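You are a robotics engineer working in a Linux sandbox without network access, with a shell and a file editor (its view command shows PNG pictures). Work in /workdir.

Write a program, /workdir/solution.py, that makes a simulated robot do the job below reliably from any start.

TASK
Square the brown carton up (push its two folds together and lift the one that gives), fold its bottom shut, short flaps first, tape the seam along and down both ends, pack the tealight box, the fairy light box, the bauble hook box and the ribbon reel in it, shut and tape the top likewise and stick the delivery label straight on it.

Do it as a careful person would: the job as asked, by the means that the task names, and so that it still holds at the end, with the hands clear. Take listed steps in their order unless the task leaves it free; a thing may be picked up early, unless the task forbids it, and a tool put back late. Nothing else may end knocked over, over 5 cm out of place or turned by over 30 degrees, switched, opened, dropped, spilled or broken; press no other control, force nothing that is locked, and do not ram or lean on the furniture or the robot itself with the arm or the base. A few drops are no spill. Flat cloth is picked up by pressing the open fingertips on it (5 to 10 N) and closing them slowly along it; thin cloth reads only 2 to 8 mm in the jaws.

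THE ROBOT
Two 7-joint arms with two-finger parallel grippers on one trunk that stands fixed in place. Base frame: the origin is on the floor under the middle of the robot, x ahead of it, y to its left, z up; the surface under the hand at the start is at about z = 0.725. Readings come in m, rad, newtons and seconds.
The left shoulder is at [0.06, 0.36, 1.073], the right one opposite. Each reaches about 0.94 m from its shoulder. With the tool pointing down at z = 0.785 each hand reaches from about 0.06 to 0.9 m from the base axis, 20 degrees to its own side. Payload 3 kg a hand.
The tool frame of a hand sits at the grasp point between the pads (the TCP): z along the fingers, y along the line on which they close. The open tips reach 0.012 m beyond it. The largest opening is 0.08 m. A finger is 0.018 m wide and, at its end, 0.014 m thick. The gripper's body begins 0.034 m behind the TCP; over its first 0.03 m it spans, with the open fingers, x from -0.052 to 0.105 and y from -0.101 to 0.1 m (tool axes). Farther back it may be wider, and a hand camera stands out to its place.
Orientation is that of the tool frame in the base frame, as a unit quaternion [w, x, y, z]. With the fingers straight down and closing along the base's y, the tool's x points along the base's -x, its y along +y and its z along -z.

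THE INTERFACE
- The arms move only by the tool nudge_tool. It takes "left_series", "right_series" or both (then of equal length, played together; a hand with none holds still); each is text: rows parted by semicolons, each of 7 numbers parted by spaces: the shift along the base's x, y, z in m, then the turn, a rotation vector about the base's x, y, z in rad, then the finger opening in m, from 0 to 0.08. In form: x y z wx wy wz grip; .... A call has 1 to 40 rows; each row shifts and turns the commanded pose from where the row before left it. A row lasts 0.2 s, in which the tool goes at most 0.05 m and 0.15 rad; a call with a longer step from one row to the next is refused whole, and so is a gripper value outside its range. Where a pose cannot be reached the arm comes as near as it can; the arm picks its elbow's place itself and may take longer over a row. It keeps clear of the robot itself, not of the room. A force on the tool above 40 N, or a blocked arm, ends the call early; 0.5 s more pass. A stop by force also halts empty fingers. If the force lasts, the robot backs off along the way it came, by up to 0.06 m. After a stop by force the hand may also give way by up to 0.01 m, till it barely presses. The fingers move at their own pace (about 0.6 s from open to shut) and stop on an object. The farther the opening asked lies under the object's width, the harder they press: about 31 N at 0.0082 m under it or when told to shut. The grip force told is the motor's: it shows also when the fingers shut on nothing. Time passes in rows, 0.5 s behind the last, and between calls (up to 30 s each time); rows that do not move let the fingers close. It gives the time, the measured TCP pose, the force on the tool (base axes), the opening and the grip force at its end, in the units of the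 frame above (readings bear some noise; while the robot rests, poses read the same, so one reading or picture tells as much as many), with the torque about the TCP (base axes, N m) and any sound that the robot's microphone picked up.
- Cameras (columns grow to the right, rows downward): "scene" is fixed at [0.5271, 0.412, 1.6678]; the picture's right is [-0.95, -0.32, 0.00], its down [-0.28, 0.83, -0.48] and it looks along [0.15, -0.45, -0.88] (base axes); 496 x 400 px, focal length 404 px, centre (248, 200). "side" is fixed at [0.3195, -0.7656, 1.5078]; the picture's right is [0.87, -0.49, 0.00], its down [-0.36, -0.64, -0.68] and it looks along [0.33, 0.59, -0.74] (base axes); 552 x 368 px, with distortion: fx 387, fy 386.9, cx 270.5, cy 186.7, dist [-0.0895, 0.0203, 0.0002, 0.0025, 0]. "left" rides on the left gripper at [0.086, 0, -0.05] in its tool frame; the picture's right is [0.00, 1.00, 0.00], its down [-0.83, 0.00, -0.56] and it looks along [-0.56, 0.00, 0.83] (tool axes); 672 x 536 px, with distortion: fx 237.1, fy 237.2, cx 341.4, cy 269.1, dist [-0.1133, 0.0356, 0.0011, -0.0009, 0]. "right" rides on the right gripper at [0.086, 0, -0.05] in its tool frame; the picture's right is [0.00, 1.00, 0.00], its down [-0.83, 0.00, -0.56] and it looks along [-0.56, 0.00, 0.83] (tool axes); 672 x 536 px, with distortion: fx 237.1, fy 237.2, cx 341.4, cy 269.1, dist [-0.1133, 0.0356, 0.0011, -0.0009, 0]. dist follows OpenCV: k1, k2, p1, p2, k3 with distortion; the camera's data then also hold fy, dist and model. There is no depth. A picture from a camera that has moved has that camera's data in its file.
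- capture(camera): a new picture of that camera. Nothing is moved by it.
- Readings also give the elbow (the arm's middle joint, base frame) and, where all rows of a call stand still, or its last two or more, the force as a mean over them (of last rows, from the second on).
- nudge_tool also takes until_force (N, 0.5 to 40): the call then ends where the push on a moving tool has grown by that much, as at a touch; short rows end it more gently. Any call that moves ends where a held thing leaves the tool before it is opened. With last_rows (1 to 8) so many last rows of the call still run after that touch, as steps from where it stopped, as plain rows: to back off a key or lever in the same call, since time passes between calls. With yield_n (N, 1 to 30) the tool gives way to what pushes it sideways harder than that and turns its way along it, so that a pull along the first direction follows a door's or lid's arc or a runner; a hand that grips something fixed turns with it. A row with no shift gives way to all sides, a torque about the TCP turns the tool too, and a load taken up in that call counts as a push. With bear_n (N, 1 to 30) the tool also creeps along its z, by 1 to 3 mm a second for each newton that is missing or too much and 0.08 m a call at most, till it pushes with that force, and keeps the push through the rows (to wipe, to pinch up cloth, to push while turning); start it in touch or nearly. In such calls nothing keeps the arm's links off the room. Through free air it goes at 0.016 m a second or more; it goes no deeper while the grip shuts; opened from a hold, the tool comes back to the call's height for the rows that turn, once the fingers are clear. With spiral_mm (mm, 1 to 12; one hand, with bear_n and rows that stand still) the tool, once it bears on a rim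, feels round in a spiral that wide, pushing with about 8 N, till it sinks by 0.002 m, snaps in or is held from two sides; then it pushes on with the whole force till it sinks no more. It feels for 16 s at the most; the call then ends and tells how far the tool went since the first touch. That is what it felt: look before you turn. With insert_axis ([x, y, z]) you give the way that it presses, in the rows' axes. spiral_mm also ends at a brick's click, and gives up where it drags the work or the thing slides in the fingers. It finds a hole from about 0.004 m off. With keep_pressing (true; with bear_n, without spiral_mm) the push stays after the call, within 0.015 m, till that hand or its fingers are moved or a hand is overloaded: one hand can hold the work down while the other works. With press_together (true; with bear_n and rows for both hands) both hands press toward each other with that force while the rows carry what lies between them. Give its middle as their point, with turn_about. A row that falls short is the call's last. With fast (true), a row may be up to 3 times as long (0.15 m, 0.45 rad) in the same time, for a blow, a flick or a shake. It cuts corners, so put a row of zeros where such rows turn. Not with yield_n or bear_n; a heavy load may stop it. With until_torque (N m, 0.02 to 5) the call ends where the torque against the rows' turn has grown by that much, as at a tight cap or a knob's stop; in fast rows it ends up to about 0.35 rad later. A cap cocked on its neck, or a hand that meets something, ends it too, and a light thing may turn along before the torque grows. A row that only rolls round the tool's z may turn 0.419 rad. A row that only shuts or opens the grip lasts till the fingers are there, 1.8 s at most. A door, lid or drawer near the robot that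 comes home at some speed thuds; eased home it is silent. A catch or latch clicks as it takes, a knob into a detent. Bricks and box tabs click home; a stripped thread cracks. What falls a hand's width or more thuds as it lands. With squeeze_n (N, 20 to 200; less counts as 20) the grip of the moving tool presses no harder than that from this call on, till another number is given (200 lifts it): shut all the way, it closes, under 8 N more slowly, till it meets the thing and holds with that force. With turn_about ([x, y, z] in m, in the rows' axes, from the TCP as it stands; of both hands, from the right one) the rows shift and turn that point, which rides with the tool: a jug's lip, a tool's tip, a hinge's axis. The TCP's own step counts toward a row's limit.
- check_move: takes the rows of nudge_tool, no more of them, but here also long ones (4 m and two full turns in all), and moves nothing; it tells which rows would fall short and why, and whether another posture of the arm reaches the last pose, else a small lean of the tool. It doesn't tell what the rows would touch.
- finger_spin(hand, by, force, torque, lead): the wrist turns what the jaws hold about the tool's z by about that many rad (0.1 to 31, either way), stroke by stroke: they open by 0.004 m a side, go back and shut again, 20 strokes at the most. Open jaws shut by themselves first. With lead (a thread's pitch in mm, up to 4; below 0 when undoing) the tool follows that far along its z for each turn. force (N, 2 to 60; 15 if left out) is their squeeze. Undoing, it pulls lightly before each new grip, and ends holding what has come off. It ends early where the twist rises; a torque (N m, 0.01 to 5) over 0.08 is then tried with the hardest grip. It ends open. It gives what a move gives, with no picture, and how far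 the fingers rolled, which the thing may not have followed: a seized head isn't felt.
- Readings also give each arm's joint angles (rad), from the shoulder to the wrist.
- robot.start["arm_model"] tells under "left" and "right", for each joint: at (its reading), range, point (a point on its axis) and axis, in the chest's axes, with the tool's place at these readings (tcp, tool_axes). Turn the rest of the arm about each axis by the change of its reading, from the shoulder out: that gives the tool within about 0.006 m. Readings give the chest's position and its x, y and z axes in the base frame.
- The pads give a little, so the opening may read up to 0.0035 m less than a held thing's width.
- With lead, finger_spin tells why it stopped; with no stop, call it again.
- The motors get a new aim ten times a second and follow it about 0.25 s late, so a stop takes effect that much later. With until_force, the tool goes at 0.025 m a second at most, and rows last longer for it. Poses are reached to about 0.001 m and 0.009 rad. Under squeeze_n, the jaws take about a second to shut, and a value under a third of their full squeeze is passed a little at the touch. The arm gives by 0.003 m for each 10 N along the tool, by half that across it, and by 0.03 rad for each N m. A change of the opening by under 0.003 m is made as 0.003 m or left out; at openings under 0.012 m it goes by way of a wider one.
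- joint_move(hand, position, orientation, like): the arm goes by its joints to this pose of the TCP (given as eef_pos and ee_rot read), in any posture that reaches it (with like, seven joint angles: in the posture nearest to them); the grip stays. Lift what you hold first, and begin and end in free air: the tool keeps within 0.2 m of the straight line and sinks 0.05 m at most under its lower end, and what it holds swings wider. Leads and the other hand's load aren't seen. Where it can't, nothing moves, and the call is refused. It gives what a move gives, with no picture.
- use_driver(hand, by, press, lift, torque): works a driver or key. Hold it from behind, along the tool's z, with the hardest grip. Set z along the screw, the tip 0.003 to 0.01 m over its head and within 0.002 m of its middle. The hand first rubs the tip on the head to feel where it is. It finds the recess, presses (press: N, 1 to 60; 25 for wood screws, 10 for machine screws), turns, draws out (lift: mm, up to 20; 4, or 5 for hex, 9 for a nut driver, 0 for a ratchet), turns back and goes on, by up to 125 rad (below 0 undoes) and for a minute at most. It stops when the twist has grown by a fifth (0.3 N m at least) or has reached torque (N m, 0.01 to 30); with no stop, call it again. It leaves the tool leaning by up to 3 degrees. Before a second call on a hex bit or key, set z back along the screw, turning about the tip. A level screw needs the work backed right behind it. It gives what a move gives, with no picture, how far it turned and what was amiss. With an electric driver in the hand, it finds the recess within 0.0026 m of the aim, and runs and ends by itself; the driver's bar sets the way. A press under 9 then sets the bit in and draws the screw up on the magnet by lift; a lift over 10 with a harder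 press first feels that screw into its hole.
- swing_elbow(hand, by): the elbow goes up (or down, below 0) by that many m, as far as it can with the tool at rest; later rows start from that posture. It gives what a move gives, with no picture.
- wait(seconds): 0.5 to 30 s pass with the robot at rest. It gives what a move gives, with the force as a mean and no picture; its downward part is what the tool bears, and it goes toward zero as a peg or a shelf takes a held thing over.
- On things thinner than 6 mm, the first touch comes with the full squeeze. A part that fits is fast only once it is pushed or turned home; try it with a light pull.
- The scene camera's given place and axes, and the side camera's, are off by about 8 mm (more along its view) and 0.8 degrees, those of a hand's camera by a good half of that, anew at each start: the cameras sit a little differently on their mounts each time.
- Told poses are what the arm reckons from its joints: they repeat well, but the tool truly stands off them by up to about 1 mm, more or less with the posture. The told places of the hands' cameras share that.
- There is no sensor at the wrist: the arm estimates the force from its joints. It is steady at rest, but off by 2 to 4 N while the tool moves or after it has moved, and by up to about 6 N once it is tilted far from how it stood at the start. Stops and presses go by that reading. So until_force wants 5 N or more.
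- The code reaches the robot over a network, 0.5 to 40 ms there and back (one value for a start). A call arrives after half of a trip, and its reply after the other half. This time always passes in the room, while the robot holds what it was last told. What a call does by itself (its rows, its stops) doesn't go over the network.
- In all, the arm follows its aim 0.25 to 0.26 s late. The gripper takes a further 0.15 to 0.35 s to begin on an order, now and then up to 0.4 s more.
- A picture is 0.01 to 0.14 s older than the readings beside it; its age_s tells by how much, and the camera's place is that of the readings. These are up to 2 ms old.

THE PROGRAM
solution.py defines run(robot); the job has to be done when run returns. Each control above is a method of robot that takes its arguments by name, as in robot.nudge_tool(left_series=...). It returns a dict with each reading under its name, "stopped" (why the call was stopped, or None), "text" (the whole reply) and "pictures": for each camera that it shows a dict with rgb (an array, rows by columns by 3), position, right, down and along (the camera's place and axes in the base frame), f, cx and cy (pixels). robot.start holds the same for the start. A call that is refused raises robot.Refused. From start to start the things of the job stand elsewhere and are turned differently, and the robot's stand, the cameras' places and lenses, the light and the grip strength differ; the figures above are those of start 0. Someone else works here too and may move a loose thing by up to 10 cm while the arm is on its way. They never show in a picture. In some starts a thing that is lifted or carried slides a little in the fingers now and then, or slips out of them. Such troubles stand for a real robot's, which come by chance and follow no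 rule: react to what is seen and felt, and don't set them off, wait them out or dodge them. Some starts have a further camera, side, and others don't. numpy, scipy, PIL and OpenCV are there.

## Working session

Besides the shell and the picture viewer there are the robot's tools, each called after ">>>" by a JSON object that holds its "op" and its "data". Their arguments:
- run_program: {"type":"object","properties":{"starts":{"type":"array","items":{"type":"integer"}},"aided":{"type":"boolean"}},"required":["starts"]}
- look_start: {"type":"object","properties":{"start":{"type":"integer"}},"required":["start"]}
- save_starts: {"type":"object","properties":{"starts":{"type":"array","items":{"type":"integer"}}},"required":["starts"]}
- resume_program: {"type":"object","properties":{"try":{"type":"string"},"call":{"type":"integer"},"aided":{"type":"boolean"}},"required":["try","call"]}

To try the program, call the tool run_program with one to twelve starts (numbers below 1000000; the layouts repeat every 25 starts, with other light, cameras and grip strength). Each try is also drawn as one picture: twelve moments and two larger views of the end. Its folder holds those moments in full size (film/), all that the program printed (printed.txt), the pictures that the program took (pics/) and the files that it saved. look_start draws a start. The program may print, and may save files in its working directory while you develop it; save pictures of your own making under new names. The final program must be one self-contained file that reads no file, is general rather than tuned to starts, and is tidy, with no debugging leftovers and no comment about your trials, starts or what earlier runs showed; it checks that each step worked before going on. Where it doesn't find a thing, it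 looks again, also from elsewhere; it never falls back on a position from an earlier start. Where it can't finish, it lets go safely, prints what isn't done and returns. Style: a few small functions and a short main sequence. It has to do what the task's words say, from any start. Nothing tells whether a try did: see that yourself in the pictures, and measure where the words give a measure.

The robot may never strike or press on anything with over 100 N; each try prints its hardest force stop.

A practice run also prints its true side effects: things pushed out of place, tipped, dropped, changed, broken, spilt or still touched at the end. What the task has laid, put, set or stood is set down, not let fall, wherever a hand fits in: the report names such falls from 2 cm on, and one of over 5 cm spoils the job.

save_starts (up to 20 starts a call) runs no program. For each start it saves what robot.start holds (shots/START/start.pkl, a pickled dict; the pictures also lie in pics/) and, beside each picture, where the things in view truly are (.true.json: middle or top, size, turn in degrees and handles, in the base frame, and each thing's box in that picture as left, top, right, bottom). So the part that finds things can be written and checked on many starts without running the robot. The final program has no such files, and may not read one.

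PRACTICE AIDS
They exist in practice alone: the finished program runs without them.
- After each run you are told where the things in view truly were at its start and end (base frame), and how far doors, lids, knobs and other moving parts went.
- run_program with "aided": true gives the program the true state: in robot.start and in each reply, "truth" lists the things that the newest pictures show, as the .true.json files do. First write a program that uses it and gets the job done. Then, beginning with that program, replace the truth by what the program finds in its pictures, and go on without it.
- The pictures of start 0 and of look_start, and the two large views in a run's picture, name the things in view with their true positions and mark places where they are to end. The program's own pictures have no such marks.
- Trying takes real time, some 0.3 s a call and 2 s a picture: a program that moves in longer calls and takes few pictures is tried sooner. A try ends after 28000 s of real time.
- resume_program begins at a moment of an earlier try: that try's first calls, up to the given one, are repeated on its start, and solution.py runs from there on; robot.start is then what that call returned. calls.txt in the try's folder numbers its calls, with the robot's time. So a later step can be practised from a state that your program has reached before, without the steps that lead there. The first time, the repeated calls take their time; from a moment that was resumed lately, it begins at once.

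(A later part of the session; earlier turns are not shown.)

>>> {"op": "run_program", "data": {"starts": [187,182,189,190,191,192,193,194,195,196,197,198], "aided": false}}

```text
start 187: the program ran to its end; ended at 946 s after 476 calls; force stops 0; side effects: none; picture: runs/078_start187/film.png
truly, at the start (base frame, m): brown carton middle [0.659, -0.015, 0.727], turned -83.0 degrees; tealight box middle [0.611, 0.287, 0.743], turned -156.0 degrees; brown carton inside top [0.615, -0.021, 0.803], turned -83.0 degrees; fairy light box middle [0.831, 0.151, 0.745], turned -121.0 degrees; bauble hook box middle [0.858, -0.053, 0.737], turned -133.0 degrees; ribbon reel middle [0.763, 0.268, 0.74], turned -65.0 degrees; delivery label middle [0.752, -0.592, 0.8], turned -97.0 degrees; brown carton back bottom flap middle [0.588, -0.175, 0.736], turned to 0.0 degrees (shut 90.0, open 0.0); brown carton right bottom flap middle [0.596, -0.209, 0.729], turned to -0.0 degrees (shut 90.0, open 0.0); brown carton back wall middle [0.676, -0.164, 0.736], turned to 178.0 degrees (shut 90.0, open 0.0); brown carton left wall middle [0.655, 0.019, 0.733], turned to 2.0 degrees (shut 90.0, open 0.0); brown carton left top flap middle [0.739, 0.029, 0.733], turned to 0.0 degrees (shut 90.0, open 0.0); brown carton left bottom flap middle [0.571, 0.01, 0.733], turned to 0.0 degrees (shut 90.0, open 0.0); brown carton front bottom flap middle [0.571, -0.026, 0.727], turned to 0.0 degrees (shut 90.0, open 0.0); brown carton back top flap middle [0.765, -0.154, 0.736], turned to 0.0 degrees (shut 90.0, open 0.0); brown carton front top flap middle [0.747, -0.005, 0.727], turned to 0.0 degrees (shut 90.0, open 0.0)
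truly, at the end (base frame, m): brown carton middle [0.647, -0.061, 0.777], turned -7.0 degrees; tealight box middle [0.667, -0.142, 0.749], turned 78.0 degrees; brown carton inside top [0.638, -0.137, 0.733], turned -7.0 degrees; fairy light box middle [0.605, -0.14, 0.752], turned -92.0 degrees; bauble hook box middle [0.645, -0.102, 0.781], turned -96.0 degrees; ribbon reel middle [0.636, -0.17, 0.784], turned -41.0 degrees; delivery label middle [0.624, -0.107, 0.83], turned -98.0 degrees; label feeder middle [0.778, -0.595, 0.762], turned -97.0 degrees; red tape gun middle [0.743, -0.408, 0.754], turned 9.0 degrees; brown carton back top flap middle [0.633, -0.176, 0.828], turned to 90.0 degrees (shut 90.0, open 0.0); brown carton back wall middle [0.629, -0.214, 0.777], turned to 90.0 degrees (shut 90.0, open 0.0); brown carton right top flap middle [0.711, -0.146, 0.824], turned to 89.9 degrees (shut 90.0, open 0.0); wooden gift tray middle [0.706, 0.69, 0.74], turned -90.0 degrees; brown carton left top flap middle [0.565, -0.129, 0.824], turned to 89.9 degrees (shut 90.0, open 0.0)
truly, parts that move: brown carton back bottom flap turns from 90 (shut) to 0 (open) degrees: 0 at the start, -98.9 to 90.3 on the way, 90 at the end; brown carton right bottom flap turns from 90 (shut) to 0 (open) degrees: -0 at the start, -0 to 105.1 on the way, 89.7 at the end; brown carton back wall turns from 90 (shut) to 0 (open) degrees: 178 at the start, 45 to 178 on the way, 90 at the end; brown carton left wall turns from 90 (shut) to 0 (open) degrees: 2 at the start, 2 to 135 on the way, 90 at the end; brown carton left top flap turns from 90 (shut) to 0 (open) degrees: 0 at the start, -85.4 to 101.5 on the way, 89.9 at the end; brown carton left bottom flap turns from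 90 (shut) to 0 (open) degrees: 0 at the start, 0 to 104 on the way, 89.7 at the end; brown carton front bottom flap turns from 90 (shut) to 0 (open) degrees: 0 at the start, -99 to 90.4 on the way, 90 at the end; brown carton back top flap turns from 90 (shut) to 0 (open) degrees: 0 at the start, -99.2 to 90.3 on the way, 90 at the end
Trouble: a thing has slipped from the hand

start 182: the program ran to its end; ended at 788 s after 382 calls; force stops 0; side effects: none; picture: runs/078_start182/film.png
truly, at the start (base frame, m): brown carton middle [0.693, -0.047, 0.727], turned -70.0 degrees; tealight box middle [0.677, 0.342, 0.743], turned 114.0 degrees; brown carton inside top [0.651, -0.062, 0.803], turned -70.0 degrees; fairy light box middle [0.749, 0.154, 0.745], turned -110.0 degrees; bauble hook box middle [0.631, 0.132, 0.737], turned -94.0 degrees; ribbon reel middle [0.909, 0.226, 0.74], turned -49.0 degrees; delivery label middle [0.878, -0.595, 0.8], turned -90.0 degrees; brown carton back bottom flap middle [0.659, -0.218, 0.736], turned to 0.0 degrees (shut 90.0, open 0.0); brown carton right bottom flap middle [0.675, -0.25, 0.729], turned to -0.0 degrees (shut 90.0, open 0.0); brown carton front bottom flap middle [0.609, -0.077, 0.727], turned to 0.0 degrees (shut 90.0, open 0.0); brown carton left bottom flap middle [0.601, -0.043, 0.733], turned to 0.0 degrees (shut 90.0, open 0.0); brown carton left wall middle [0.681, -0.014, 0.733], turned to 2.0 degrees (shut 90.0, open 0.0); brown carton left top flap middle [0.761, 0.014, 0.733], turned to 0.0 degrees (shut 90.0, open 0.0); brown carton back wall middle [0.743, -0.188, 0.736], turned to 178.0 degrees (shut 90.0, open 0.0); brown carton front top flap middle [0.776, -0.017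, 0.727], turned to 0.0 degrees (shut 90.0, open 0.0)
truly, at the end (base frame, m): brown carton middle [0.65, -0.061, 0.777], turned -8.0 degrees; tealight box middle [0.667, -0.141, 0.749], turned -102.0 degrees; brown carton inside top [0.639, -0.137, 0.733], turned -8.0 degrees; fairy light box middle [0.607, -0.138, 0.752], turned -93.0 degrees; bauble hook box middle [0.648, -0.101, 0.781], turned 83.0 degrees; ribbon reel middle [0.637, -0.172, 0.784], turned -144.0 degrees; delivery label middle [0.625, -0.105, 0.83], turned -99.0 degrees; red tape gun middle [0.775, -0.427, 0.754], turned -3.0 degrees; brown carton back top flap middle [0.634, -0.176, 0.828], turned to 90.0 degrees (shut 90.0, open 0.0); brown carton back wall middle [0.629, -0.213, 0.777], turned to 90.2 degrees (shut 90.0, open 0.0); label feeder middle [0.904, -0.595, 0.762], turned -90.0 degrees; brown carton right top flap middle [0.713, -0.147, 0.824], turned to 89.9 degrees (shut 90.0, open 0.0); wooden gift tray middle [0.756, 0.69, 0.74], turned -90.0 degrees; brown carton left top flap middle [0.567, -0.127, 0.824], turned to 89.9 degrees (shut 90.0, open 0.0)
truly, parts that move: brown carton back bottom flap turns from 90 (shut) to 0 (open) degrees: 0 at the start, -100.4 to 90.3 on the way, 90 at the end; brown carton right bottom flap turns from 90 (shut) to 0 (open) degrees: -0 at the start, -0 to 103 on the way, 89.7 at the end; brown carton front bottom flap turns from 90 (shut) to 0 (open) degrees: 0 at the start, -98.9 to 90.3 on the way, 90 at the end; brown carton left bottom flap turns from 90 (shut) to 0 (open) degrees: 0 at the start, 0 to 106.6 on the way, 89.7 at the end; brown carton left wall turns from 90 (shut) to 0 (open) degrees: 2 at the start, 2 to 135 on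 the way, 89.8 at the end; brown carton left top flap turns from 90 (shut) to 0 (open) degrees: 0 at the start, -84.8 to 101.2 on the way, 89.9 at the end; brown carton back wall turns from 90 (shut) to 0 (open) degrees: 178 at the start, 45 to 178 on the way, 90.2 at the end; brown carton front top flap turns from 90 (shut) to 0 (open) degrees: 0 at the start, -98.3 to 90.3 on the way, 90.2 at the end

start 189: the program ran to its end; ended at 919 s after 461 calls; force stops 0; side effects: none; picture: runs/078_start189/film.png
truly, at the start (base frame, m): brown carton middle [0.68, -0.015, 0.727], turned -92.0 degrees; tealight box middle [0.601, 0.18, 0.743], turned 62.0 degrees; brown carton inside top [0.636, -0.013, 0.803], turned -92.0 degrees; fairy light box middle [0.87, 0.187, 0.745], turned 168.0 degrees; bauble hook box middle [0.864, 0.006, 0.737], turned 7.0 degrees; ribbon reel middle [0.748, 0.189, 0.74], turned 165.0 degrees; delivery label middle [0.909, -0.592, 0.8], turned -87.0 degrees; brown carton right bottom flap middle [0.589, -0.197, 0.729], turned to -0.0 degrees (shut 90.0, open 0.0); brown carton right wall middle [0.674, -0.2, 0.729], turned to 2.0 degrees (shut 90.0, open 0.0); brown carton back bottom flap middle [0.586, -0.161, 0.736], turned to 0.0 degrees (shut 90.0, open 0.0); brown carton back wall middle [0.675, -0.165, 0.736], turned to 178.0 degrees (shut 90.0, open 0.0); brown carton right top flap middle [0.759, -0.203, 0.729], turned to -0.0 degrees (shut 90.0, open 0.0); brown carton back top flap middle [0.764, -0.168, 0.736], turned to 0.0 degrees (shut 90.0, open 0.0); red tape gun middle [0.822, -0.441, 0.754], turned 2.0 degrees; brown carton front bottom flap middle [0.591, -0.012, 0.727], turned to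 0.0 degrees (shut 90.0, open 0.0); brown carton left bottom flap middle [0.596, 0.023, 0.733], turned to 0.0 degrees (shut 90.0, open 0.0)
truly, at the end (base frame, m): brown carton middle [0.649, -0.061, 0.777], turned -7.0 degrees; tealight box middle [0.668, -0.142, 0.749], turned 78.0 degrees; brown carton inside top [0.639, -0.137, 0.733], turned -7.0 degrees; fairy light box middle [0.607, -0.136, 0.752], turned -93.0 degrees; bauble hook box middle [0.645, -0.101, 0.781], turned 83.0 degrees; ribbon reel middle [0.636, -0.17, 0.784], turned -152.0 degrees; delivery label middle [0.623, -0.103, 0.83], turned -98.0 degrees; red tape gun middle [0.823, -0.441, 0.754], turned 1.0 degrees; brown carton back top flap middle [0.634, -0.176, 0.828], turned to 90.0 degrees (shut 90.0, open 0.0); brown carton back wall middle [0.629, -0.213, 0.777], turned to 90.1 degrees (shut 90.0, open 0.0); brown carton right top flap middle [0.712, -0.146, 0.824], turned to 89.9 degrees (shut 90.0, open 0.0); label feeder middle [0.935, -0.591, 0.762], turned -87.0 degrees; wooden gift tray middle [0.706, 0.69, 0.74], turned -90.0 degrees; brown carton left top flap middle [0.566, -0.128, 0.824], turned to 89.9 degrees (shut 90.0, open 0.0)
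truly, parts that move: brown carton right bottom flap turns from 90 (shut) to 0 (open) degrees: -0 at the start, -0 to 104.5 on the way, 89.7 at the end; brown carton right wall turns from 90 (shut) to 0 (open) degrees: 2 at the start, 2 to 135 on the way, 89.9 at the end; brown carton back bottom flap turns from 90 (shut) to 0 (open) degrees: 0 at the start, -99.4 to 90.3 on the way, 90 at the end; brown carton back wall turns from 90 (shut) to 0 (open) degrees: 178 at the start, 45 to 178 on the way, 90.1 at the end; brown carton right top flap turns from 90 (shut) to 0 (open) degrees: -0 at the start, -85.3 to 108.2 on the way, 89.9 at the end; brown carton back top flap turns from 90 (shut) to 0 (open) degrees: 0 at the start, -98.3 to 90.3 on the way, 90 at the end; brown carton front bottom flap turns from 90 (shut) to 0 (open) degrees: 0 at the start, -99 to 90.3 on the way, 90 at the end; brown carton left bottom flap turns from 90 (shut) to 0 (open) degrees: 0 at the start, 0 to 104.3 on the way, 89.7 at the end
Trouble: a thing has slipped from the hand

start 190: the program ran to its end; ended at 803 s after 394 calls; force stops 0; side effects: none; picture: runs/078_start190/film.png
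truly, at the start (base frame, m): brown carton middle [0.689, -0.057, 0.727], turned -70.0 degrees; tealight box middle [0.642, 0.266, 0.743], turned -41.0 degrees; brown carton inside top [0.647, -0.072, 0.803], turned -70.0 degrees; fairy light box middle [0.821, 0.32, 0.745], turned 35.0 degrees; bauble hook box middle [0.715, 0.142, 0.737], turned 117.0 degrees; ribbon reel middle [0.939, 0.248, 0.74], turned 80.0 degrees; delivery label middle [0.8, -0.617, 0.8], turned -117.0 degrees; brown carton back bottom flap middle [0.656, -0.228, 0.736], turned to 0.0 degrees (shut 90.0, open 0.0); brown carton right bottom flap middle [0.671, -0.26, 0.729], turned to -0.0 degrees (shut 90.0, open 0.0); brown carton back wall middle [0.739, -0.198, 0.736], turned to 178.0 degrees (shut 90.0, open 0.0); brown carton right wall middle [0.751, -0.231, 0.729], turned to 2.0 degrees (shut 90.0, open 0.0); brown carton front bottom flap middle [0.605, -0.087, 0.727], turned to 0.0 degrees (shut 90.0, open 0.0); brown carton left bottom flap middle [0.597, -0.052, 0.733], turned to 0.0 degrees (shut 90.0, open 0.0); red tape gun middle [0.754, -0.448, 0.754], turned -6.0 degrees; brown carton left wall middle [0.677, -0.024, 0.733], turned to 2.0 degrees (shut 90.0, open 0.0); brown carton left top flap middle [0.757, 0.005, 0.733], turned to 0.0 degrees (shut 90.0, open 0.0)
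truly, at the end (base frame, m): brown carton middle [0.653, -0.058, 0.777], turned -9.0 degrees; tealight box middle [0.671, -0.139, 0.749], turned 77.0 degrees; brown carton inside top [0.641, -0.134, 0.733], turned -9.0 degrees; fairy light box middle [0.609, -0.134, 0.752], turned 86.0 degrees; bauble hook box middle [0.654, -0.099, 0.781], turned -96.0 degrees; ribbon reel middle [0.647, -0.168, 0.784], turned 162.0 degrees; delivery label middle [0.628, -0.104, 0.83], turned -99.0 degrees; red tape gun middle [0.756, -0.447, 0.754], turned -6.0 degrees; label feeder middle [0.823, -0.628, 0.762], turned -117.0 degrees; brown carton back top flap middle [0.642, -0.173, 0.828], turned to 90.0 degrees (shut 90.0, open 0.0); brown carton back wall middle [0.636, -0.211, 0.777], turned to 92.5 degrees (shut 90.0, open 0.0); brown carton right top flap middle [0.717, -0.147, 0.824], turned to 89.9 degrees (shut 90.0, open 0.0); wooden gift tray middle [0.756, 0.69, 0.74], turned -90.0 degrees
truly, parts that move: brown carton back bottom flap turns from 90 (shut) to 0 (open) degrees: 0 at the start, -99.4 to 90.3 on the way, 90 at the end; brown carton right bottom flap turns from 90 (shut) to 0 (open) degrees: -0 at the start, -0 to 104.2 on the way, 89.7 at the end; brown carton back wall turns from 90 (shut) to 0 (open) degrees: 178 at the start, 45 to 178 on the way, 92.5 at the end; brown carton right wall turns from 90 (shut) to 0 (open) degrees: 2 at the start, 2 to 135 on the way, 87.5 at the end; brown carton front bottom flap turns from 90 (shut) to 0 (open) degrees: 0 at the start, -99.6 to 90.3 on the way, 90 at the end; brown carton left bottom flap turns from 90 (shut) to 0 (open) degrees: 0 at the start, 0 to 103.4 on the way, 89.7 at the end; brown carton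 left wall turns from 90 (shut) to 0 (open) degrees: 2 at the start, 2 to 135 on the way, 87.5 at the end; brown carton left top flap turns from 90 (shut) to 0 (open) degrees: 0 at the start, -85.9 to 103.3 on the way, 89.9 at the end

start 191: the program ran to its end; ended at 818 s after 401 calls; force stops 0; side effects: none; picture: runs/078_start191/film.png
truly, at the start (base frame, m): brown carton middle [0.666, -0.1, 0.727], turned -74.0 degrees; tealight box middle [0.606, 0.101, 0.743], turned -28.0 degrees; brown carton inside top [0.623, -0.112, 0.803], turned -74.0 degrees; fairy light box middle [0.705, 0.231, 0.745], turned 105.0 degrees; bauble hook box middle [0.588, 0.266, 0.737], turned 30.0 degrees; ribbon reel middle [0.793, 0.113, 0.74], turned 152.0 degrees; delivery label middle [0.832, -0.663, 0.8], turned -69.0 degrees; brown carton back bottom flap middle [0.621, -0.268, 0.736], turned to 0.0 degrees (shut 90.0, open 0.0); brown carton front bottom flap middle [0.581, -0.124, 0.727], turned to 0.0 degrees (shut 90.0, open 0.0); brown carton back wall middle [0.707, -0.244, 0.736], turned to 178.0 degrees (shut 90.0, open 0.0); brown carton left bottom flap middle [0.575, -0.089, 0.733], turned to 0.0 degrees (shut 90.0, open 0.0); red tape gun middle [0.698, -0.454, 0.754], turned 2.0 degrees; brown carton left wall middle [0.657, -0.066, 0.733], turned to 2.0 degrees (shut 90.0, open 0.0); brown carton back top flap middle [0.792, -0.22, 0.736], turned to 0.0 degrees (shut 90.0, open 0.0); brown carton front top flap middle [0.752, -0.076, 0.727], turned to 0.0 degrees (shut 90.0, open 0.0); brown carton left top flap middle [0.739, -0.043, 0.733], turned to 0.0 degrees (shut 90.0, open 0.0)
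truly, at the end (base frame, m): brown carton middle [0.645, -0.07, 0.777], turned -4.0 degrees; tealight box middle [0.663, -0.149, 0.749], turned -98.0 degrees; brown carton inside top [0.64, -0.147, 0.733], turned -4.0 degrees; fairy light box middle [0.605, -0.151, 0.752], turned -88.0 degrees; bauble hook box middle [0.642, -0.109, 0.781], turned 86.0 degrees; ribbon reel middle [0.638, -0.181, 0.784], turned 79.0 degrees; delivery label middle [0.619, -0.116, 0.83], turned -94.0 degrees; red tape gun middle [0.698, -0.453, 0.754], turned 2.0 degrees; brown carton back top flap middle [0.633, -0.185, 0.828], turned to 90.0 degrees (shut 90.0, open 0.0); brown carton back wall middle [0.63, -0.223, 0.777], turned to 88.4 degrees (shut 90.0, open 0.0); label feeder middle [0.856, -0.654, 0.762], turned -69.0 degrees; wooden gift tray middle [0.706, 0.64, 0.74], turned -90.0 degrees; brown carton right top flap middle [0.711, -0.151, 0.824], turned to 89.9 degrees (shut 90.0, open 0.0); brown carton left top flap middle [0.564, -0.143, 0.824], turned to 89.9 degrees (shut 90.0, open 0.0)
truly, parts that move: brown carton back bottom flap turns from 90 (shut) to 0 (open) degrees: 0 at the start, -99.3 to 90.3 on the way, 90 at the end; brown carton front bottom flap turns from 90 (shut) to 0 (open) degrees: 0 at the start, -99 to 90.3 on the way, 90 at the end; brown carton back wall turns from 90 (shut) to 0 (open) degrees: 178 at the start, 45 to 178 on the way, 88.4 at the end; brown carton left bottom flap turns from 90 (shut) to 0 (open) degrees: 0 at the start, 0 to 104.3 on the way, 89.7 at the end; brown carton left wall turns from 90 (shut) to 0 (open) degrees: 2 at the start, 2 to 135 on the way, 91.6 at the end; brown carton back top flap turns from 90 (shut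) to 0 (open) degrees: 0 at the start, -99.2 to 90.3 on the way, 90 at the end; brown carton front top flap turns from 90 (shut) to 0 (open) degrees: 0 at the start, -98.4 to 90.3 on the way, 90.2 at the end; brown carton left top flap turns from 90 (shut) to 0 (open) degrees: 0 at the start, -84.3 to 102.8 on the way, 89.9 at the end

start 192: the program ran to its end; ended at 817 s after 408 calls; force stops 0; side effects: none; picture: runs/078_start192/film.png
truly, at the start (base frame, m): brown carton middle [0.654, -0.071, 0.727], turned -82.0 degrees; tealight box middle [0.686, 0.255, 0.743], turned -172.0 degrees; brown carton inside top [0.609, -0.078, 0.803], turned -82.0 degrees; fairy light box middle [0.867, 0.334, 0.745], turned -11.0 degrees; bauble hook box middle [0.922, 0.177, 0.737], turned 25.0 degrees; ribbon reel middle [0.759, 0.137, 0.74], turned -106.0 degrees; delivery label middle [0.889, -0.619, 0.8], turned -105.0 degrees; brown carton back bottom flap middle [0.588, -0.232, 0.736], turned to 0.0 degrees (shut 90.0, open 0.0); brown carton back wall middle [0.675, -0.219, 0.736], turned to 178.0 degrees (shut 90.0, open 0.0); brown carton back top flap middle [0.763, -0.206, 0.736], turned to 0.0 degrees (shut 90.0, open 0.0); brown carton front bottom flap middle [0.566, -0.084, 0.727], turned to 0.0 degrees (shut 90.0, open 0.0); brown carton left bottom flap middle [0.564, -0.049, 0.733], turned to 0.0 degrees (shut 90.0, open 0.0); brown carton left wall middle [0.648, -0.036, 0.733], turned to 2.0 degrees (shut 90.0, open 0.0); brown carton front top flap middle [0.741, -0.058, 0.727], turned to 0.0 degrees (shut 90.0, open 0.0); brown carton left top flap middle [0.732, -0.024, 0.733], turned to 0.0 degrees (shut 90.0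, open 0.0); red tape gun middle [0.827, -0.434, 0.754], turned 2.0 degrees
truly, at the end (base frame, m): brown carton middle [0.65, -0.059, 0.777], turned -9.0 degrees; tealight box middle [0.665, -0.14, 0.749], turned -101.0 degrees; brown carton inside top [0.638, -0.134, 0.733], turned -9.0 degrees; fairy light box middle [0.608, -0.133, 0.751], turned 86.0 degrees; bauble hook box middle [0.647, -0.099, 0.781], turned 82.0 degrees; ribbon reel middle [0.635, -0.167, 0.784], turned -85.0 degrees; delivery label middle [0.626, -0.102, 0.83], turned -99.0 degrees; red tape gun middle [0.829, -0.433, 0.754], turned 2.0 degrees; brown carton back top flap middle [0.634, -0.173, 0.828], turned to 90.1 degrees (shut 90.0, open 0.0); brown carton back wall middle [0.628, -0.211, 0.777], turned to 90.9 degrees (shut 90.0, open 0.0); label feeder middle [0.914, -0.625, 0.762], turned -105.0 degrees; brown carton right top flap middle [0.712, -0.147, 0.824], turned to 89.9 degrees (shut 90.0, open 0.0); wooden gift tray middle [0.756, 0.69, 0.74], turned -90.0 degrees
truly, parts that move: brown carton back bottom flap turns from 90 (shut) to 0 (open) degrees: 0 at the start, -98.3 to 90.3 on the way, 90 at the end; brown carton back wall turns from 90 (shut) to 0 (open) degrees: 178 at the start, 45 to 178 on the way, 90.9 at the end; brown carton back top flap turns from 90 (shut) to 0 (open) degrees: 0 at the start, -97.9 to 90.3 on the way, 90.1 at the end; brown carton front bottom flap turns from 90 (shut) to 0 (open) degrees: 0 at the start, -98.7 to 90.3 on the way, 90 at the end; brown carton left bottom flap turns from 90 (shut) to 0 (open) degrees: 0 at the start, 0 to 103.9 on the way, 89.7 at the end; brown carton left wall turns from 90 (shut) to 0 (open)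 degrees: 2 at the start, 2 to 135 on the way, 89.1 at the end; brown carton front top flap turns from 90 (shut) to 0 (open) degrees: 0 at the start, -98.3 to 90.3 on the way, 90.2 at the end; brown carton left top flap turns from 90 (shut) to 0 (open) degrees: 0 at the start, -83.8 to 102.7 on the way, 89.9 at the end

start 193: the program ran to its end; ended at 791 s after 392 calls; force stops 0; side effects: none; picture: runs/078_start193/film.png
truly, at the start (base frame, m): brown carton middle [0.701, -0.12, 0.727], turned -90.0 degrees; tealight box middle [0.569, 0.19, 0.743], turned 88.0 degrees; brown carton inside top [0.656, -0.12, 0.803], turned -90.0 degrees; fairy light box middle [0.695, 0.219, 0.745], turned -19.0 degrees; bauble hook box middle [0.781, 0.293, 0.737], turned -85.0 degrees; ribbon reel middle [0.818, 0.058, 0.74], turned 21.0 degrees; delivery label middle [0.801, -0.645, 0.8], turned -90.0 degrees; brown carton back bottom flap middle [0.612, -0.27, 0.736], turned to 0.0 degrees (shut 90.0, open 0.0); brown carton left bottom flap middle [0.616, -0.085, 0.733], turned to 0.0 degrees (shut 90.0, open 0.0); brown carton front bottom flap middle [0.612, -0.12, 0.727], turned to 0.0 degrees (shut 90.0, open 0.0); brown carton back wall middle [0.701, -0.27, 0.736], turned to 178.0 degrees (shut 90.0, open 0.0); brown carton left wall middle [0.701, -0.085, 0.733], turned to 2.0 degrees (shut 90.0, open 0.0); brown carton back top flap middle [0.79, -0.27, 0.736], turned to 0.0 degrees (shut 90.0, open 0.0); brown carton left top flap middle [0.786, -0.085, 0.733], turned to 0.0 degrees (shut 90.0, open 0.0); brown carton front top flap middle [0.79, -0.12, 0.727], turned to 0.0 degrees (shut 90.0, open 0.0); red tape gun middle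 [0.725, -0.483, 0.754], turned 5.0 degrees
truly, at the end (base frame, m): brown carton middle [0.651, -0.056, 0.777], turned -11.0 degrees; tealight box middle [0.668, -0.138, 0.749], turned -105.0 degrees; brown carton inside top [0.637, -0.131, 0.733], turned -11.0 degrees; fairy light box middle [0.607, -0.13, 0.752], turned 84.0 degrees; bauble hook box middle [0.651, -0.096, 0.781], turned -98.0 degrees; ribbon reel middle [0.635, -0.164, 0.784], turned 101.0 degrees; delivery label middle [0.625, -0.1, 0.83], turned -101.0 degrees; red tape gun middle [0.725, -0.481, 0.754], turned 5.0 degrees; label feeder middle [0.827, -0.645, 0.762], turned -90.0 degrees; brown carton back top flap middle [0.636, -0.17, 0.828], turned to 90.1 degrees (shut 90.0, open 0.0); wooden gift tray middle [0.706, 0.64, 0.74], turned -90.0 degrees; brown carton back wall middle [0.629, -0.208, 0.777], turned to 92.5 degrees (shut 90.0, open 0.0); brown carton right top flap middle [0.712, -0.147, 0.824], turned to 89.9 degrees (shut 90.0, open 0.0)
truly, parts that move: brown carton back bottom flap turns from 90 (shut) to 0 (open) degrees: 0 at the start, -99.2 to 90.3 on the way, 90 at the end; brown carton left bottom flap turns from 90 (shut) to 0 (open) degrees: 0 at the start, 0 to 105.2 on the way, 89.7 at the end; brown carton front bottom flap turns from 90 (shut) to 0 (open) degrees: 0 at the start, -100.3 to 90.3 on the way, 90 at the end; brown carton back wall turns from 90 (shut) to 0 (open) degrees: 178 at the start, 45 to 178 on the way, 92.5 at the end; brown carton left wall turns from 90 (shut) to 0 (open) degrees: 2 at the start, 2 to 135 on the way, 87.5 at the end; brown carton back top flap turns from 90 (shut) to 0 (open) degrees: 0 at the start, -99.9 to 90.3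 on the way, 90.1 at the end; brown carton left top flap turns from 90 (shut) to 0 (open) degrees: 0 at the start, -84.1 to 102.5 on the way, 89.9 at the end; brown carton front top flap turns from 90 (shut) to 0 (open) degrees: 0 at the start, -99.7 to 90.3 on the way, 90.2 at the end

start 194: the program ran to its end; ended at 839 s after 416 calls; force stops 0; side effects: none; picture: runs/078_start194/film.png
truly, at the start (base frame, m): brown carton middle [0.717, -0.11, 0.727], turned -75.0 degrees; tealight box middle [0.686, 0.099, 0.743], turned 149.0 degrees; brown carton inside top [0.674, -0.121, 0.803], turned -75.0 degrees; fairy light box middle [0.874, 0.072, 0.745], turned 130.0 degrees; bauble hook box middle [0.718, 0.227, 0.737], turned 42.0 degrees; ribbon reel middle [0.876, 0.268, 0.74], turned 176.0 degrees; delivery label middle [0.787, -0.698, 0.8], turned -71.0 degrees; brown carton back bottom flap middle [0.669, -0.277, 0.736], turned to 0.0 degrees (shut 90.0, open 0.0); brown carton front bottom flap middle [0.631, -0.132, 0.727], turned to 0.0 degrees (shut 90.0, open 0.0); brown carton left bottom flap middle [0.626, -0.097, 0.733], turned to 0.0 degrees (shut 90.0, open 0.0); brown carton right bottom flap middle [0.682, -0.31, 0.729], turned to -0.0 degrees (shut 90.0, open 0.0); brown carton back wall middle [0.755, -0.255, 0.736], turned to 178.0 degrees (shut 90.0, open 0.0); brown carton left wall middle [0.708, -0.076, 0.733], turned to 2.0 degrees (shut 90.0, open 0.0); brown carton left top flap middle [0.791, -0.054, 0.733], turned to 0.0 degrees (shut 90.0, open 0.0); brown carton back top flap middle [0.841, -0.232, 0.736], turned to 0.0 degrees (shut 90.0, open 0.0); brown carton front top flap middle [0.803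, -0.087, 0.727], turned to 0.0 degrees (shut 90.0, open 0.0)
truly, at the end (base frame, m): brown carton middle [0.65, -0.058, 0.777], turned -10.0 degrees; tealight box middle [0.664, -0.138, 0.749], turned -106.0 degrees; brown carton inside top [0.637, -0.134, 0.733], turned -10.0 degrees; fairy light box middle [0.606, -0.136, 0.752], turned -95.0 degrees; bauble hook box middle [0.645, -0.097, 0.781], turned 82.0 degrees; ribbon reel middle [0.635, -0.167, 0.784], turned 96.0 degrees; delivery label middle [0.626, -0.104, 0.83], turned -100.0 degrees; red tape gun middle [0.859, -0.49, 0.754], turned 8.0 degrees; label feeder middle [0.811, -0.689, 0.762], turned -71.0 degrees; brown carton back top flap middle [0.633, -0.173, 0.828], turned to 90.0 degrees (shut 90.0, open 0.0); wooden gift tray middle [0.706, 0.64, 0.74], turned -90.0 degrees; brown carton back wall middle [0.627, -0.21, 0.777], turned to 91.2 degrees (shut 90.0, open 0.0); brown carton right top flap middle [0.711, -0.148, 0.824], turned to 89.9 degrees (shut 90.0, open 0.0)
truly, parts that move: brown carton back bottom flap turns from 90 (shut) to 0 (open) degrees: 0 at the start, -98.7 to 90.3 on the way, 90 at the end; brown carton front bottom flap turns from 90 (shut) to 0 (open) degrees: 0 at the start, -99 to 90.3 on the way, 90 at the end; brown carton left bottom flap turns from 90 (shut) to 0 (open) degrees: 0 at the start, 0 to 102.7 on the way, 89.7 at the end; brown carton right bottom flap turns from 90 (shut) to 0 (open) degrees: -0 at the start, -0 to 105.5 on the way, 89.7 at the end; brown carton back wall turns from 90 (shut) to 0 (open) degrees: 178 at the start, 45 to 178 on the way, 91.2 at the end; brown carton left wall turns from 90 (shut) to 0 (open) degrees: 2 at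 the start, 2 to 135 on the way, 88.8 at the end; brown carton left top flap turns from 90 (shut) to 0 (open) degrees: 0 at the start, -83.6 to 103.1 on the way, 89.9 at the end; brown carton back top flap turns from 90 (shut) to 0 (open) degrees: 0 at the start, -98.7 to 90.3 on the way, 90 at the end
Trouble: it found no way there; nothing moved

start 195: the program ran to its end; ended at 886 s after 451 calls; force stops 0; side effects: none; picture: runs/078_start195/film.png
truly, at the start (base frame, m): brown carton middle [0.706, -0.155, 0.727], turned -115.0 degrees; tealight box middle [0.781, 0.068, 0.743], turned -92.0 degrees; brown carton inside top [0.665, -0.136, 0.803], turned -115.0 degrees; fairy light box middle [0.741, 0.218, 0.745], turned -150.0 degrees; bauble hook box middle [0.608, 0.073, 0.737], turned 55.0 degrees; ribbon reel middle [0.861, 0.239, 0.74], turned 118.0 degrees; delivery label middle [0.858, -0.663, 0.8], turned -94.0 degrees; brown carton back wall middle [0.643, -0.291, 0.736], turned to 178.0 degrees (shut 90.0, open 0.0); brown carton back bottom flap middle [0.562, -0.254, 0.736], turned to 0.0 degrees (shut 90.0, open 0.0); brown carton right bottom flap middle [0.551, -0.288, 0.729], turned to -0.0 degrees (shut 90.0, open 0.0); brown carton back top flap middle [0.724, -0.328, 0.736], turned to 0.0 degrees (shut 90.0, open 0.0); red tape gun middle [0.764, -0.456, 0.754], turned -1.0 degrees; brown carton front bottom flap middle [0.625, -0.118, 0.727], turned to 0.0 degrees (shut 90.0, open 0.0); brown carton left wall middle [0.72, -0.123, 0.733], turned to 2.0 degrees (shut 90.0, open 0.0); brown carton front top flap middle [0.786, -0.192, 0.727], turned to 0.0 degrees (shut 90.0, open 0.0); brown carton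 left bottom flap middle [0.643, -0.088, 0.733], turned to 0.0 degrees (shut 90.0, open 0.0)
truly, at the end (base frame, m): brown carton middle [0.647, -0.06, 0.777], turned -8.0 degrees; tealight box middle [0.664, -0.141, 0.749], turned 77.0 degrees; brown carton inside top [0.636, -0.136, 0.733], turned -8.0 degrees; fairy light box middle [0.606, -0.135, 0.752], turned -93.0 degrees; bauble hook box middle [0.642, -0.1, 0.781], turned 83.0 degrees; ribbon reel middle [0.636, -0.171, 0.784], turned 41.0 degrees; delivery label middle [0.622, -0.107, 0.83], turned -98.0 degrees; red tape gun middle [0.801, -0.456, 0.754], turned -1.0 degrees; brown carton back top flap middle [0.634, -0.175, 0.828], turned to 90.0 degrees (shut 90.0, open 0.0); brown carton back wall middle [0.628, -0.213, 0.777], turned to 91.5 degrees (shut 90.0, open 0.0); wooden gift tray middle [0.706, 0.64, 0.74], turned -90.0 degrees; label feeder middle [0.884, -0.665, 0.762], turned -94.0 degrees; brown carton right top flap middle [0.71, -0.148, 0.824], turned to 89.9 degrees (shut 90.0, open 0.0); brown carton left top flap middle [0.565, -0.125, 0.824], turned to 89.9 degrees (shut 90.0, open 0.0)
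truly, parts that move: brown carton back wall turns from 90 (shut) to 0 (open) degrees: 178 at the start, 45 to 178 on the way, 91.5 at the end; brown carton back bottom flap turns from 90 (shut) to 0 (open) degrees: 0 at the start, -98.9 to 90.3 on the way, 90 at the end; brown carton right bottom flap turns from 90 (shut) to 0 (open) degrees: -0 at the start, -0 to 103.5 on the way, 89.7 at the end; brown carton back top flap turns from 90 (shut) to 0 (open) degrees: 0 at the start, -99.5 to 90.3 on the way, 90 at the end; brown carton front bottom flap turns from 90 (shut) to 0 (open) degrees: 0 at the start, -98.8 to 90.3 on the way, 90 at the end; brown carton left wall turns from 90 (shut) to 0 (open) degrees: 2 at the start, 2 to 135 on the way, 88.5 at the end; brown carton front top flap turns from 90 (shut) to 0 (open) degrees: 0 at the start, -99.2 to 90.3 on the way, 90.2 at the end; brown carton left bottom flap turns from 90 (shut) to 0 (open) degrees: 0 at the start, 0 to 103.4 on the way, 89.7 at the end
Trouble: a thing has slipped from the hand

start 196: the program ran to its end; ended at 856 s after 437 calls; force stops 0; side effects: none; picture: runs/078_start196/film.png
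truly, at the start (base frame, m): brown carton middle [0.658, -0.14, 0.727], turned -75.0 degrees; tealight box middle [0.625, 0.186, 0.743], turned 171.0 degrees; brown carton inside top [0.615, -0.151, 0.803], turned -75.0 degrees; fairy light box middle [0.662, 0.087, 0.745], turned -53.0 degrees; bauble hook box middle [0.815, 0.001, 0.737], turned -107.0 degrees; ribbon reel middle [0.774, 0.181, 0.74], turned -128.0 degrees; delivery label middle [0.712, -0.706, 0.8], turned -71.0 degrees; brown carton back bottom flap middle [0.61, -0.308, 0.736], turned to 0.0 degrees (shut 90.0, open 0.0); brown carton front bottom flap middle [0.572, -0.163, 0.727], turned to 0.0 degrees (shut 90.0, open 0.0); brown carton right bottom flap middle [0.622, -0.341, 0.729], turned to -0.0 degrees (shut 90.0, open 0.0); brown carton left bottom flap middle [0.567, -0.128, 0.733], turned to 0.0 degrees (shut 90.0, open 0.0); brown carton back wall middle [0.696, -0.285, 0.736], turned to 178.0 degrees (shut 90.0, open 0.0); brown carton left wall middle [0.649, -0.106, 0.733], turned to 2.0 degrees (shut 90.0, open 0.0); brown carton left top flap middle [0.731, -0.085, 0.733], turned to 0.0 degrees (shut 90.0, open 0.0); brown carton back top flap middle [0.782, -0.263, 0.736], turned to 0.0 degrees (shut 90.0, open 0.0); brown carton front top flap middle [0.744, -0.118, 0.727], turned to 0.0 degrees (shut 90.0, open 0.0)
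truly, at the end (base frame, m): brown carton middle [0.644, -0.058, 0.777], turned -9.0 degrees; tealight box middle [0.661, -0.143, 0.749], turned 75.0 degrees; brown carton inside top [0.632, -0.134, 0.733], turned -9.0 degrees; fairy light box middle [0.6, -0.135, 0.752], turned 84.0 degrees; bauble hook box middle [0.64, -0.102, 0.781], turned -98.0 degrees; ribbon reel middle [0.629, -0.17, 0.784], turned -126.0 degrees; delivery label middle [0.619, -0.1, 0.83], turned -99.0 degrees; red tape gun middle [0.715, -0.479, 0.754], turned 26.0 degrees; label feeder middle [0.736, -0.697, 0.762], turned -71.0 degrees; brown carton back top flap middle [0.628, -0.173, 0.828], turned to 90.0 degrees (shut 90.0, open 0.0); wooden gift tray middle [0.706, 0.64, 0.74], turned -90.0 degrees; brown carton back wall middle [0.622, -0.21, 0.777], turned to 90.7 degrees (shut 90.0, open 0.0); brown carton right top flap middle [0.705, -0.146, 0.824], turned to 89.9 degrees (shut 90.0, open 0.0)
truly, parts that move: brown carton back bottom flap turns from 90 (shut) to 0 (open) degrees: 0 at the start, -99.6 to 90.3 on the way, 90 at the end; brown carton front bottom flap turns from 90 (shut) to 0 (open) degrees: 0 at the start, -98.2 to 90.3 on the way, 90 at the end; brown carton right bottom flap turns from 90 (shut) to 0 (open) degrees: -0 at the start, -0 to 104.5 on the way, 89.7 at the end; brown carton left bottom flap turns from 90 (shut) to 0 (open) degrees: 0 at the start, 0 to 104.7 on the way, 89.7 at the end; brown carton back wall turns from 90 (shut) to 0 (open) degrees: 178 at the start, 45 to 178 on the way, 90.7 at the end; brown carton left wall turns from 90 (shut) to 0 (open) degrees: 2 at the start, 2 to 135 on the way, 89.3 at the end; brown carton left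 top flap turns from 90 (shut) to 0 (open) degrees: 0 at the start, -84.7 to 101.6 on the way, 89.9 at the end; brown carton back top flap turns from 90 (shut) to 0 (open) degrees: 0 at the start, -100.2 to 90.3 on the way, 90 at the end
Trouble: a thing has slipped from the hand

start 197: the program ran to its end; ended at 919 s after 462 calls; force stops 0; side effects: none; picture: runs/078_start197/film.png
truly, at the start (base frame, m): brown carton middle [0.719, -0.097, 0.727], turned -90.0 degrees; tealight box middle [0.639, 0.17, 0.743], turned 5.0 degrees; brown carton inside top [0.675, -0.097, 0.803], turned -90.0 degrees; fairy light box middle [0.721, 0.093, 0.745], turned 3.0 degrees; bauble hook box middle [0.902, 0.09, 0.737], turned 151.0 degrees; ribbon reel middle [0.601, 0.064, 0.74], turned -159.0 degrees; delivery label middle [0.798, -0.657, 0.8], turned -101.0 degrees; brown carton right bottom flap middle [0.635, -0.282, 0.729], turned to -0.0 degrees (shut 90.0, open 0.0); brown carton back bottom flap middle [0.631, -0.247, 0.736], turned to 0.0 degrees (shut 90.0, open 0.0); brown carton right wall middle [0.72, -0.282, 0.729], turned to 2.0 degrees (shut 90.0, open 0.0); brown carton back wall middle [0.72, -0.247, 0.736], turned to 178.0 degrees (shut 90.0, open 0.0); red tape gun middle [0.757, -0.479, 0.754], turned 0.0 degrees; brown carton right top flap middle [0.805, -0.282, 0.729], turned to -0.0 degrees (shut 90.0, open 0.0); brown carton back top flap middle [0.809, -0.246, 0.736], turned to 0.0 degrees (shut 90.0, open 0.0); brown carton front bottom flap middle [0.631, -0.097, 0.727], turned to 0.0 degrees (shut 90.0, open 0.0); brown carton left bottom flap middle [0.634, -0.062, 0.733], turned to 0.0 degrees (shut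 90.0, open 0.0)
truly, at the end (base frame, m): brown carton middle [0.647, -0.063, 0.777], turned -7.0 degrees; tealight box middle [0.664, -0.143, 0.749], turned 79.0 degrees; brown carton inside top [0.637, -0.14, 0.733], turned -7.0 degrees; fairy light box middle [0.605, -0.139, 0.752], turned 88.0 degrees; bauble hook box middle [0.643, -0.103, 0.781], turned -97.0 degrees; ribbon reel middle [0.634, -0.174, 0.784], turned -68.0 degrees; delivery label middle [0.627, -0.11, 0.83], turned -97.0 degrees; red tape gun middle [0.756, -0.479, 0.754], turned -1.0 degrees; label feeder middle [0.824, -0.662, 0.762], turned -101.0 degrees; brown carton back top flap middle [0.633, -0.178, 0.828], turned to 90.0 degrees (shut 90.0, open 0.0); brown carton back wall middle [0.628, -0.216, 0.777], turned to 90.1 degrees (shut 90.0, open 0.0); wooden gift tray middle [0.706, 0.64, 0.74], turned -90.0 degrees; brown carton right top flap middle [0.711, -0.149, 0.824], turned to 89.9 degrees (shut 90.0, open 0.0); brown carton left top flap middle [0.564, -0.131, 0.824], turned to 89.9 degrees (shut 90.0, open 0.0)
truly, parts that move: brown carton right bottom flap turns from 90 (shut) to 0 (open) degrees: -0 at the start, -0 to 104.3 on the way, 89.7 at the end; brown carton back bottom flap turns from 90 (shut) to 0 (open) degrees: 0 at the start, -99.3 to 90.3 on the way, 90 at the end; brown carton right wall turns from 90 (shut) to 0 (open) degrees: 2 at the start, 2 to 135 on the way, 89.9 at the end; brown carton back wall turns from 90 (shut) to 0 (open) degrees: 178 at the start, 45 to 178 on the way, 90.1 at the end; brown carton right top flap turns from 90 (shut) to 0 (open) degrees: -0 at the start, -85.7 to 108 on the way, 89.9 at the end; brown carton back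 top flap turns from 90 (shut) to 0 (open) degrees: 0 at the start, -100 to 90.3 on the way, 90 at the end; brown carton front bottom flap turns from 90 (shut) to 0 (open) degrees: 0 at the start, -99.7 to 90.3 on the way, 90 at the end; brown carton left bottom flap turns from 90 (shut) to 0 (open) degrees: 0 at the start, 0 to 104.4 on the way, 89.7 at the end
Trouble: a thing has slipped from the hand

start 198: the program ran to its end; ended at 820 s after 409 calls; force stops 0; side effects: none; picture: runs/078_start198/film.png
truly, at the start (base frame, m): brown carton middle [0.696, -0.049, 0.727], turned -75.0 degrees; tealight box middle [0.69, 0.162, 0.743], turned -128.0 degrees; brown carton inside top [0.653, -0.061, 0.803], turned -75.0 degrees; fairy light box middle [0.903, 0.326, 0.745], turned -43.0 degrees; bauble hook box middle [0.845, 0.205, 0.737], turned -99.0 degrees; ribbon reel middle [0.756, 0.33, 0.74], turned -84.0 degrees; delivery label middle [0.734, -0.639, 0.8], turned -78.0 degrees; brown carton back bottom flap middle [0.649, -0.217, 0.736], turned to 0.0 degrees (shut 90.0, open 0.0); brown carton front bottom flap middle [0.61, -0.072, 0.727], turned to 0.0 degrees (shut 90.0, open 0.0); brown carton left bottom flap middle [0.605, -0.037, 0.733], turned to 0.0 degrees (shut 90.0, open 0.0); brown carton back wall middle [0.735, -0.194, 0.736], turned to 178.0 degrees (shut 90.0, open 0.0); brown carton left wall middle [0.687, -0.016, 0.733], turned to 2.0 degrees (shut 90.0, open 0.0); brown carton back top flap middle [0.82, -0.172, 0.736], turned to 0.0 degrees (shut 90.0, open 0.0); brown carton front top flap middle [0.782, -0.027, 0.727], turned to 0.0 degrees (shut 90.0, open 0.0); brown carton left top flap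 middle [0.77, 0.006, 0.733], turned to 0.0 degrees (shut 90.0, open 0.0); red tape gun middle [0.788, -0.423, 0.754], turned 16.0 degrees
truly, at the end (base frame, m): brown carton middle [0.649, -0.063, 0.777], turned -8.0 degrees; brown carton inside top [0.639, -0.139, 0.733], turned -8.0 degrees; fairy light box middle [0.607, -0.139, 0.752], turned 87.0 degrees; bauble hook box middle [0.646, -0.105, 0.781], turned 83.0 degrees; delivery label middle [0.624, -0.108, 0.83], turned -98.0 degrees; label feeder middle [0.76, -0.634, 0.762], turned -78.0 degrees; red tape gun middle [0.789, -0.421, 0.754], turned 16.0 degrees; brown carton back top flap middle [0.636, -0.178, 0.828], turned to 90.1 degrees (shut 90.0, open 0.0); brown carton back wall middle [0.631, -0.215, 0.777], turned to 91.0 degrees (shut 90.0, open 0.0); brown carton right top flap middle [0.713, -0.15, 0.824], turned to 89.9 degrees (shut 90.0, open 0.0); brown carton left top flap middle [0.567, -0.128, 0.824], turned to 89.9 degrees (shut 90.0, open 0.0); wooden gift tray middle [0.756, 0.69, 0.74], turned -90.0 degrees
truly, parts that move: brown carton back bottom flap turns from 90 (shut) to 0 (open) degrees: 0 at the start, -99.8 to 90.3 on the way, 90 at the end; brown carton front bottom flap turns from 90 (shut) to 0 (open) degrees: 0 at the start, -98.8 to 90.3 on the way, 90 at the end; brown carton left bottom flap turns from 90 (shut) to 0 (open) degrees: 0 at the start, 0 to 103.5 on the way, 89.7 at the end; brown carton back wall turns from 90 (shut) to 0 (open) degrees: 178 at the start, 45 to 178 on the way, 91 at the end; brown carton left wall turns from 90 (shut) to 0 (open) degrees: 2 at the start, 2 to 135 on the way, 89 at the end; brown carton back top flap turns from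 90 (shut) to 0 (open) degrees: 0 at the start, -100.4 to 90.3 on the way, 90.1 at the end; brown carton front top flap turns from 90 (shut) to 0 (open) degrees: 0 at the start, -99.1 to 90.3 on the way, 90.2 at the end; brown carton left top flap turns from 90 (shut) to 0 (open) degrees: 0 at the start, -83.9 to 102.2 on the way, 89.9 at the end
```

```bash
cd /workdir; for d in runs/078_*; do echo "$d: $(grep -h 'taped\|label skew' $d/log.txt | cut -c1-50 | tr '\n' ';')"; grep -h -A1 Trouble $d/log.txt | cut -c1-200; done; grep -h "gun back " runs/078*/log.txt | grep -v == | cut -c1-130
```

```text
runs/078_start182:    taped [1. 1. 1.] [61, 63];   taped [1. 1. 1.] [80, 80];   label skew -0.5813540764741845;
runs/078_start187:    taped [1. 1. 1.] [60, 62];   taped [1. 1. 1.] [80, 80];   label skew -0.5424571522161372;
Trouble: a thing has slipped from the hand
   ['attempt:1856', 'tape:1326', 'run_tape:1279', 'roll:1266', 'move:179', 'require:33'] 680.2
runs/078_start189:    taped [1. 1. 1.] [61, 63];   taped [1. 1. 1.] [80, 80];   label skew -0.522945582491964;
Trouble: a thing has slipped from the hand
   ['attempt:1856', 'tape:1326', 'run_tape:1279', 'roll:1266', 'move:179', 'require:33'] 308.9
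runs/078_start190:    taped [1. 1. 1.] [62, 63];   taped [1. 1. 1.] [80, 80];   label skew 0.33375107566485696;
runs/078_start191:    taped [1. 1. 1.] [60, 66];   taped [1. 1. 1.] [76, 80];   label skew -0.25406253848607463;
runs/078_start192:    taped [1. 1. 1.] [60, 63];   taped [1. 1. 1.] [80, 80];   label skew -0.4308161241512778;
runs/078_start193:    taped [1. 1. 1.] [61, 62];   taped [1. 1. 1.] [80, 80];   label skew -0.2364998533118623;
runs/078_start194:    taped [1. 1. 1.] [61, 58];   taped [1. 1. 1.] [80, 80];   label skew 0.02707630048695364;
Trouble: it found no way there; nothing moved
   ['attempt:1856', 'stick_label:1789', 'lay_label:1761', 'park:807', 'untangle:224', 'f:1884', 'call:67', '_answer:53'] 781.2
runs/078_start195:    taped [1. 1. 1.] [62, 63];   taped [1. 1. 1.] [80, 80];   label skew 0.14449312765681555;
Trouble: a thing has slipped from the hand
   ['attempt:1856', 'tape:1326', 'run_tape:1279', 'roll:1266', 'move:179', 'require:33'] 292.6
runs/078_start196:    taped [1. 1. 1.] [61, 63];   taped [1. 1. 1.] [80, 80];   label skew -0.2020357457433306;
Trouble: a thing has slipped from the hand
   ['attempt:1856', 'pack:1578', 'put_in:1559', 'approach:855', 'travel:208', 'move:179', 'require:33'] 498.8
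runs/078_start197:    taped [1. 1. 1.] [62, 62];   taped [1. 1. 1.] [76, 80];   label skew 0.12829775110171227;
Trouble: a thing has slipped from the hand
   ['attempt:1856', 'square_up:993', 'fetch_goods:1533', 'move_aside:1462', 'set_down:1429', 'travel:208', 'move:179', 'require:33'] 52.8
runs/078_start198:    taped [1. 1. 1.] [62, 64];   taped [1. 1. 1.] [80, 80];   label skew -0.2972948089180534;
   gun back 0.0226 [ 0.8  1.3 -0.5] (array([ 0.3, -1.3,  0.4]), array([ 0.2, -1.5,  0.4])) heard: snap
   gun back 0.022 [ 0.6 -0.4 -1.9] (array([-0.6, -0.7, -0.2]), array([-0.4,  0.1, -0.1])) heard: snap
   gun back 0.0224 [ 0.4 -0.4 -3.9] (array([ 0.1, -0.4,  0.3]), array([ 0.1, -0.7,  1.4])) heard: snap
   gun back 0.0221 [ 0.5 -0.4 -3.2] (array([ 0.2, -0.2,  0.4]), array([ 0.2, -0.4,  0.7])) 
   gun back 0.0221 [-1.5 -0.3 -0.5] (array([-0.4, -0.6,  2.4]), array([-0.4, -1.1,  5.1])) heard: snap
   gun back 0.022 [0.6 2.  0.4] (array([ 0.1, -1.3,  0.9]), array([ 0.2, -0.4,  1. ])) 
   gun back 0.022 [ 0.1  2.1 -2.8] (array([-0.1, -0.6,  0.5]), array([-0.2, -0.8,  1. ])) 
   gun back 0.022 [ 1.2  1.1 -1.6] (array([-0.4,  0.3,  0.8]), array([-0.5,  0. ,  0.9])) 
   gun back 0.0219 [ 1.8  2.8 -3. ] (array([-0.2,  0.3, -0.1]), array([-0.3, -0. , -0.4])) 
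   gun back 0.0219 [ 0.3  3.3 -3.8] (array([ 0.3,  0.5, -0.1]), array([ 0.5,  1.1, -0.6])) 
   gun back 0.0218 [ 0.6 -1.  -0.4] (array([-0.3, -0.7,  1.3]), array([-0.3, -1.1,  1.9])) 
   gun back 0.0218 [-0.9 -1.7 -0.7] (array([ 1.1, -1.1,  0.4]), array([ 1.2, -0.6,  0.1])) 
   gun back 0.0218 [ 1.6 -2.4  2.4] (array([0.4, 0.2, 0.9]), array([ 0.3, -0.8,  1.9])) 
   gun back 0.0218 [ 1.4 -4.4 -0.6] (array([-0.3,  0.8,  0. ]), array([-0.3,  0.6,  0.5])) 
   gun back 0.0218 [-0.2 -0.6 -2.9] (array([1. , 0.5, 0.3]), array([1. , 0.5, 0.4])) 
   gun back 0.0218 [ 0.2 -1.  -2.8] (array([-0.3,  0.8, -0.4]), array([-0.1,  2. , -0.6])) 
   gun back 0.0219 [-0.9  0.8  1.3] (array([-0.7, -0.7, -0.2]), array([-0.7, -1.2, -0.3])) 
   gun back 0.0219 [ 0.9 -0.4 -0.8] (array([-0.2, -0.7, -0.6]), array([-0.2, -0.5, -0.6])) 
   gun back 0.0219 [ 0.7 -1.3 -2.3] (array([ 0. , -0.5,  0.4]), array([ 0. , -0.5,  1.6])) 
   gun back 0.0219 [ 0.7 -0.7 -2.2] (array([ 0.2, -0.3,  0.9]), array([ 0.2, -0.6,  0.9])) 
   gun back 0.0219 [ 0.8 -1.3 -3. ] (array([ 0.6, -0.8,  0.1]), array([ 0.7, -0.4,  0.9])) 
   gun back 0.022 [-0.8 -0.4  1.8] (array([-0.9, -0.3,  0.5]), array([-0.9, -0.3,  0.8])) 
   gun back 0.022 [-0.6  0.1  3.4] (array([0.7, 0.2, 2.5]), array([0.6, 0.5, 0.9])) 
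   gun back 0.022 [ 2.9  2.4 -1.8] (array([ 0.2, -0.1,  0.4]), array([0.3, 0.2, 0.4])) 
   gun back 0.022 [ 2.  -0.4 -2.1] (array([ 0.2, -1. ,  1.6]), array([ 0. , -2.2,  2. ])) 
   gun back 0.022 [-0.3  0.5 -2.1] (array([-0.2, -0.6,  0.8]), array([-0.1, -0.8,  0.8])) 
   gun back 0.022 [-0.4 -0.2 -1.1] (array([ 0. , -0.5,  1.5]), array([ 0.1, -1.2,  1.5])) 
```

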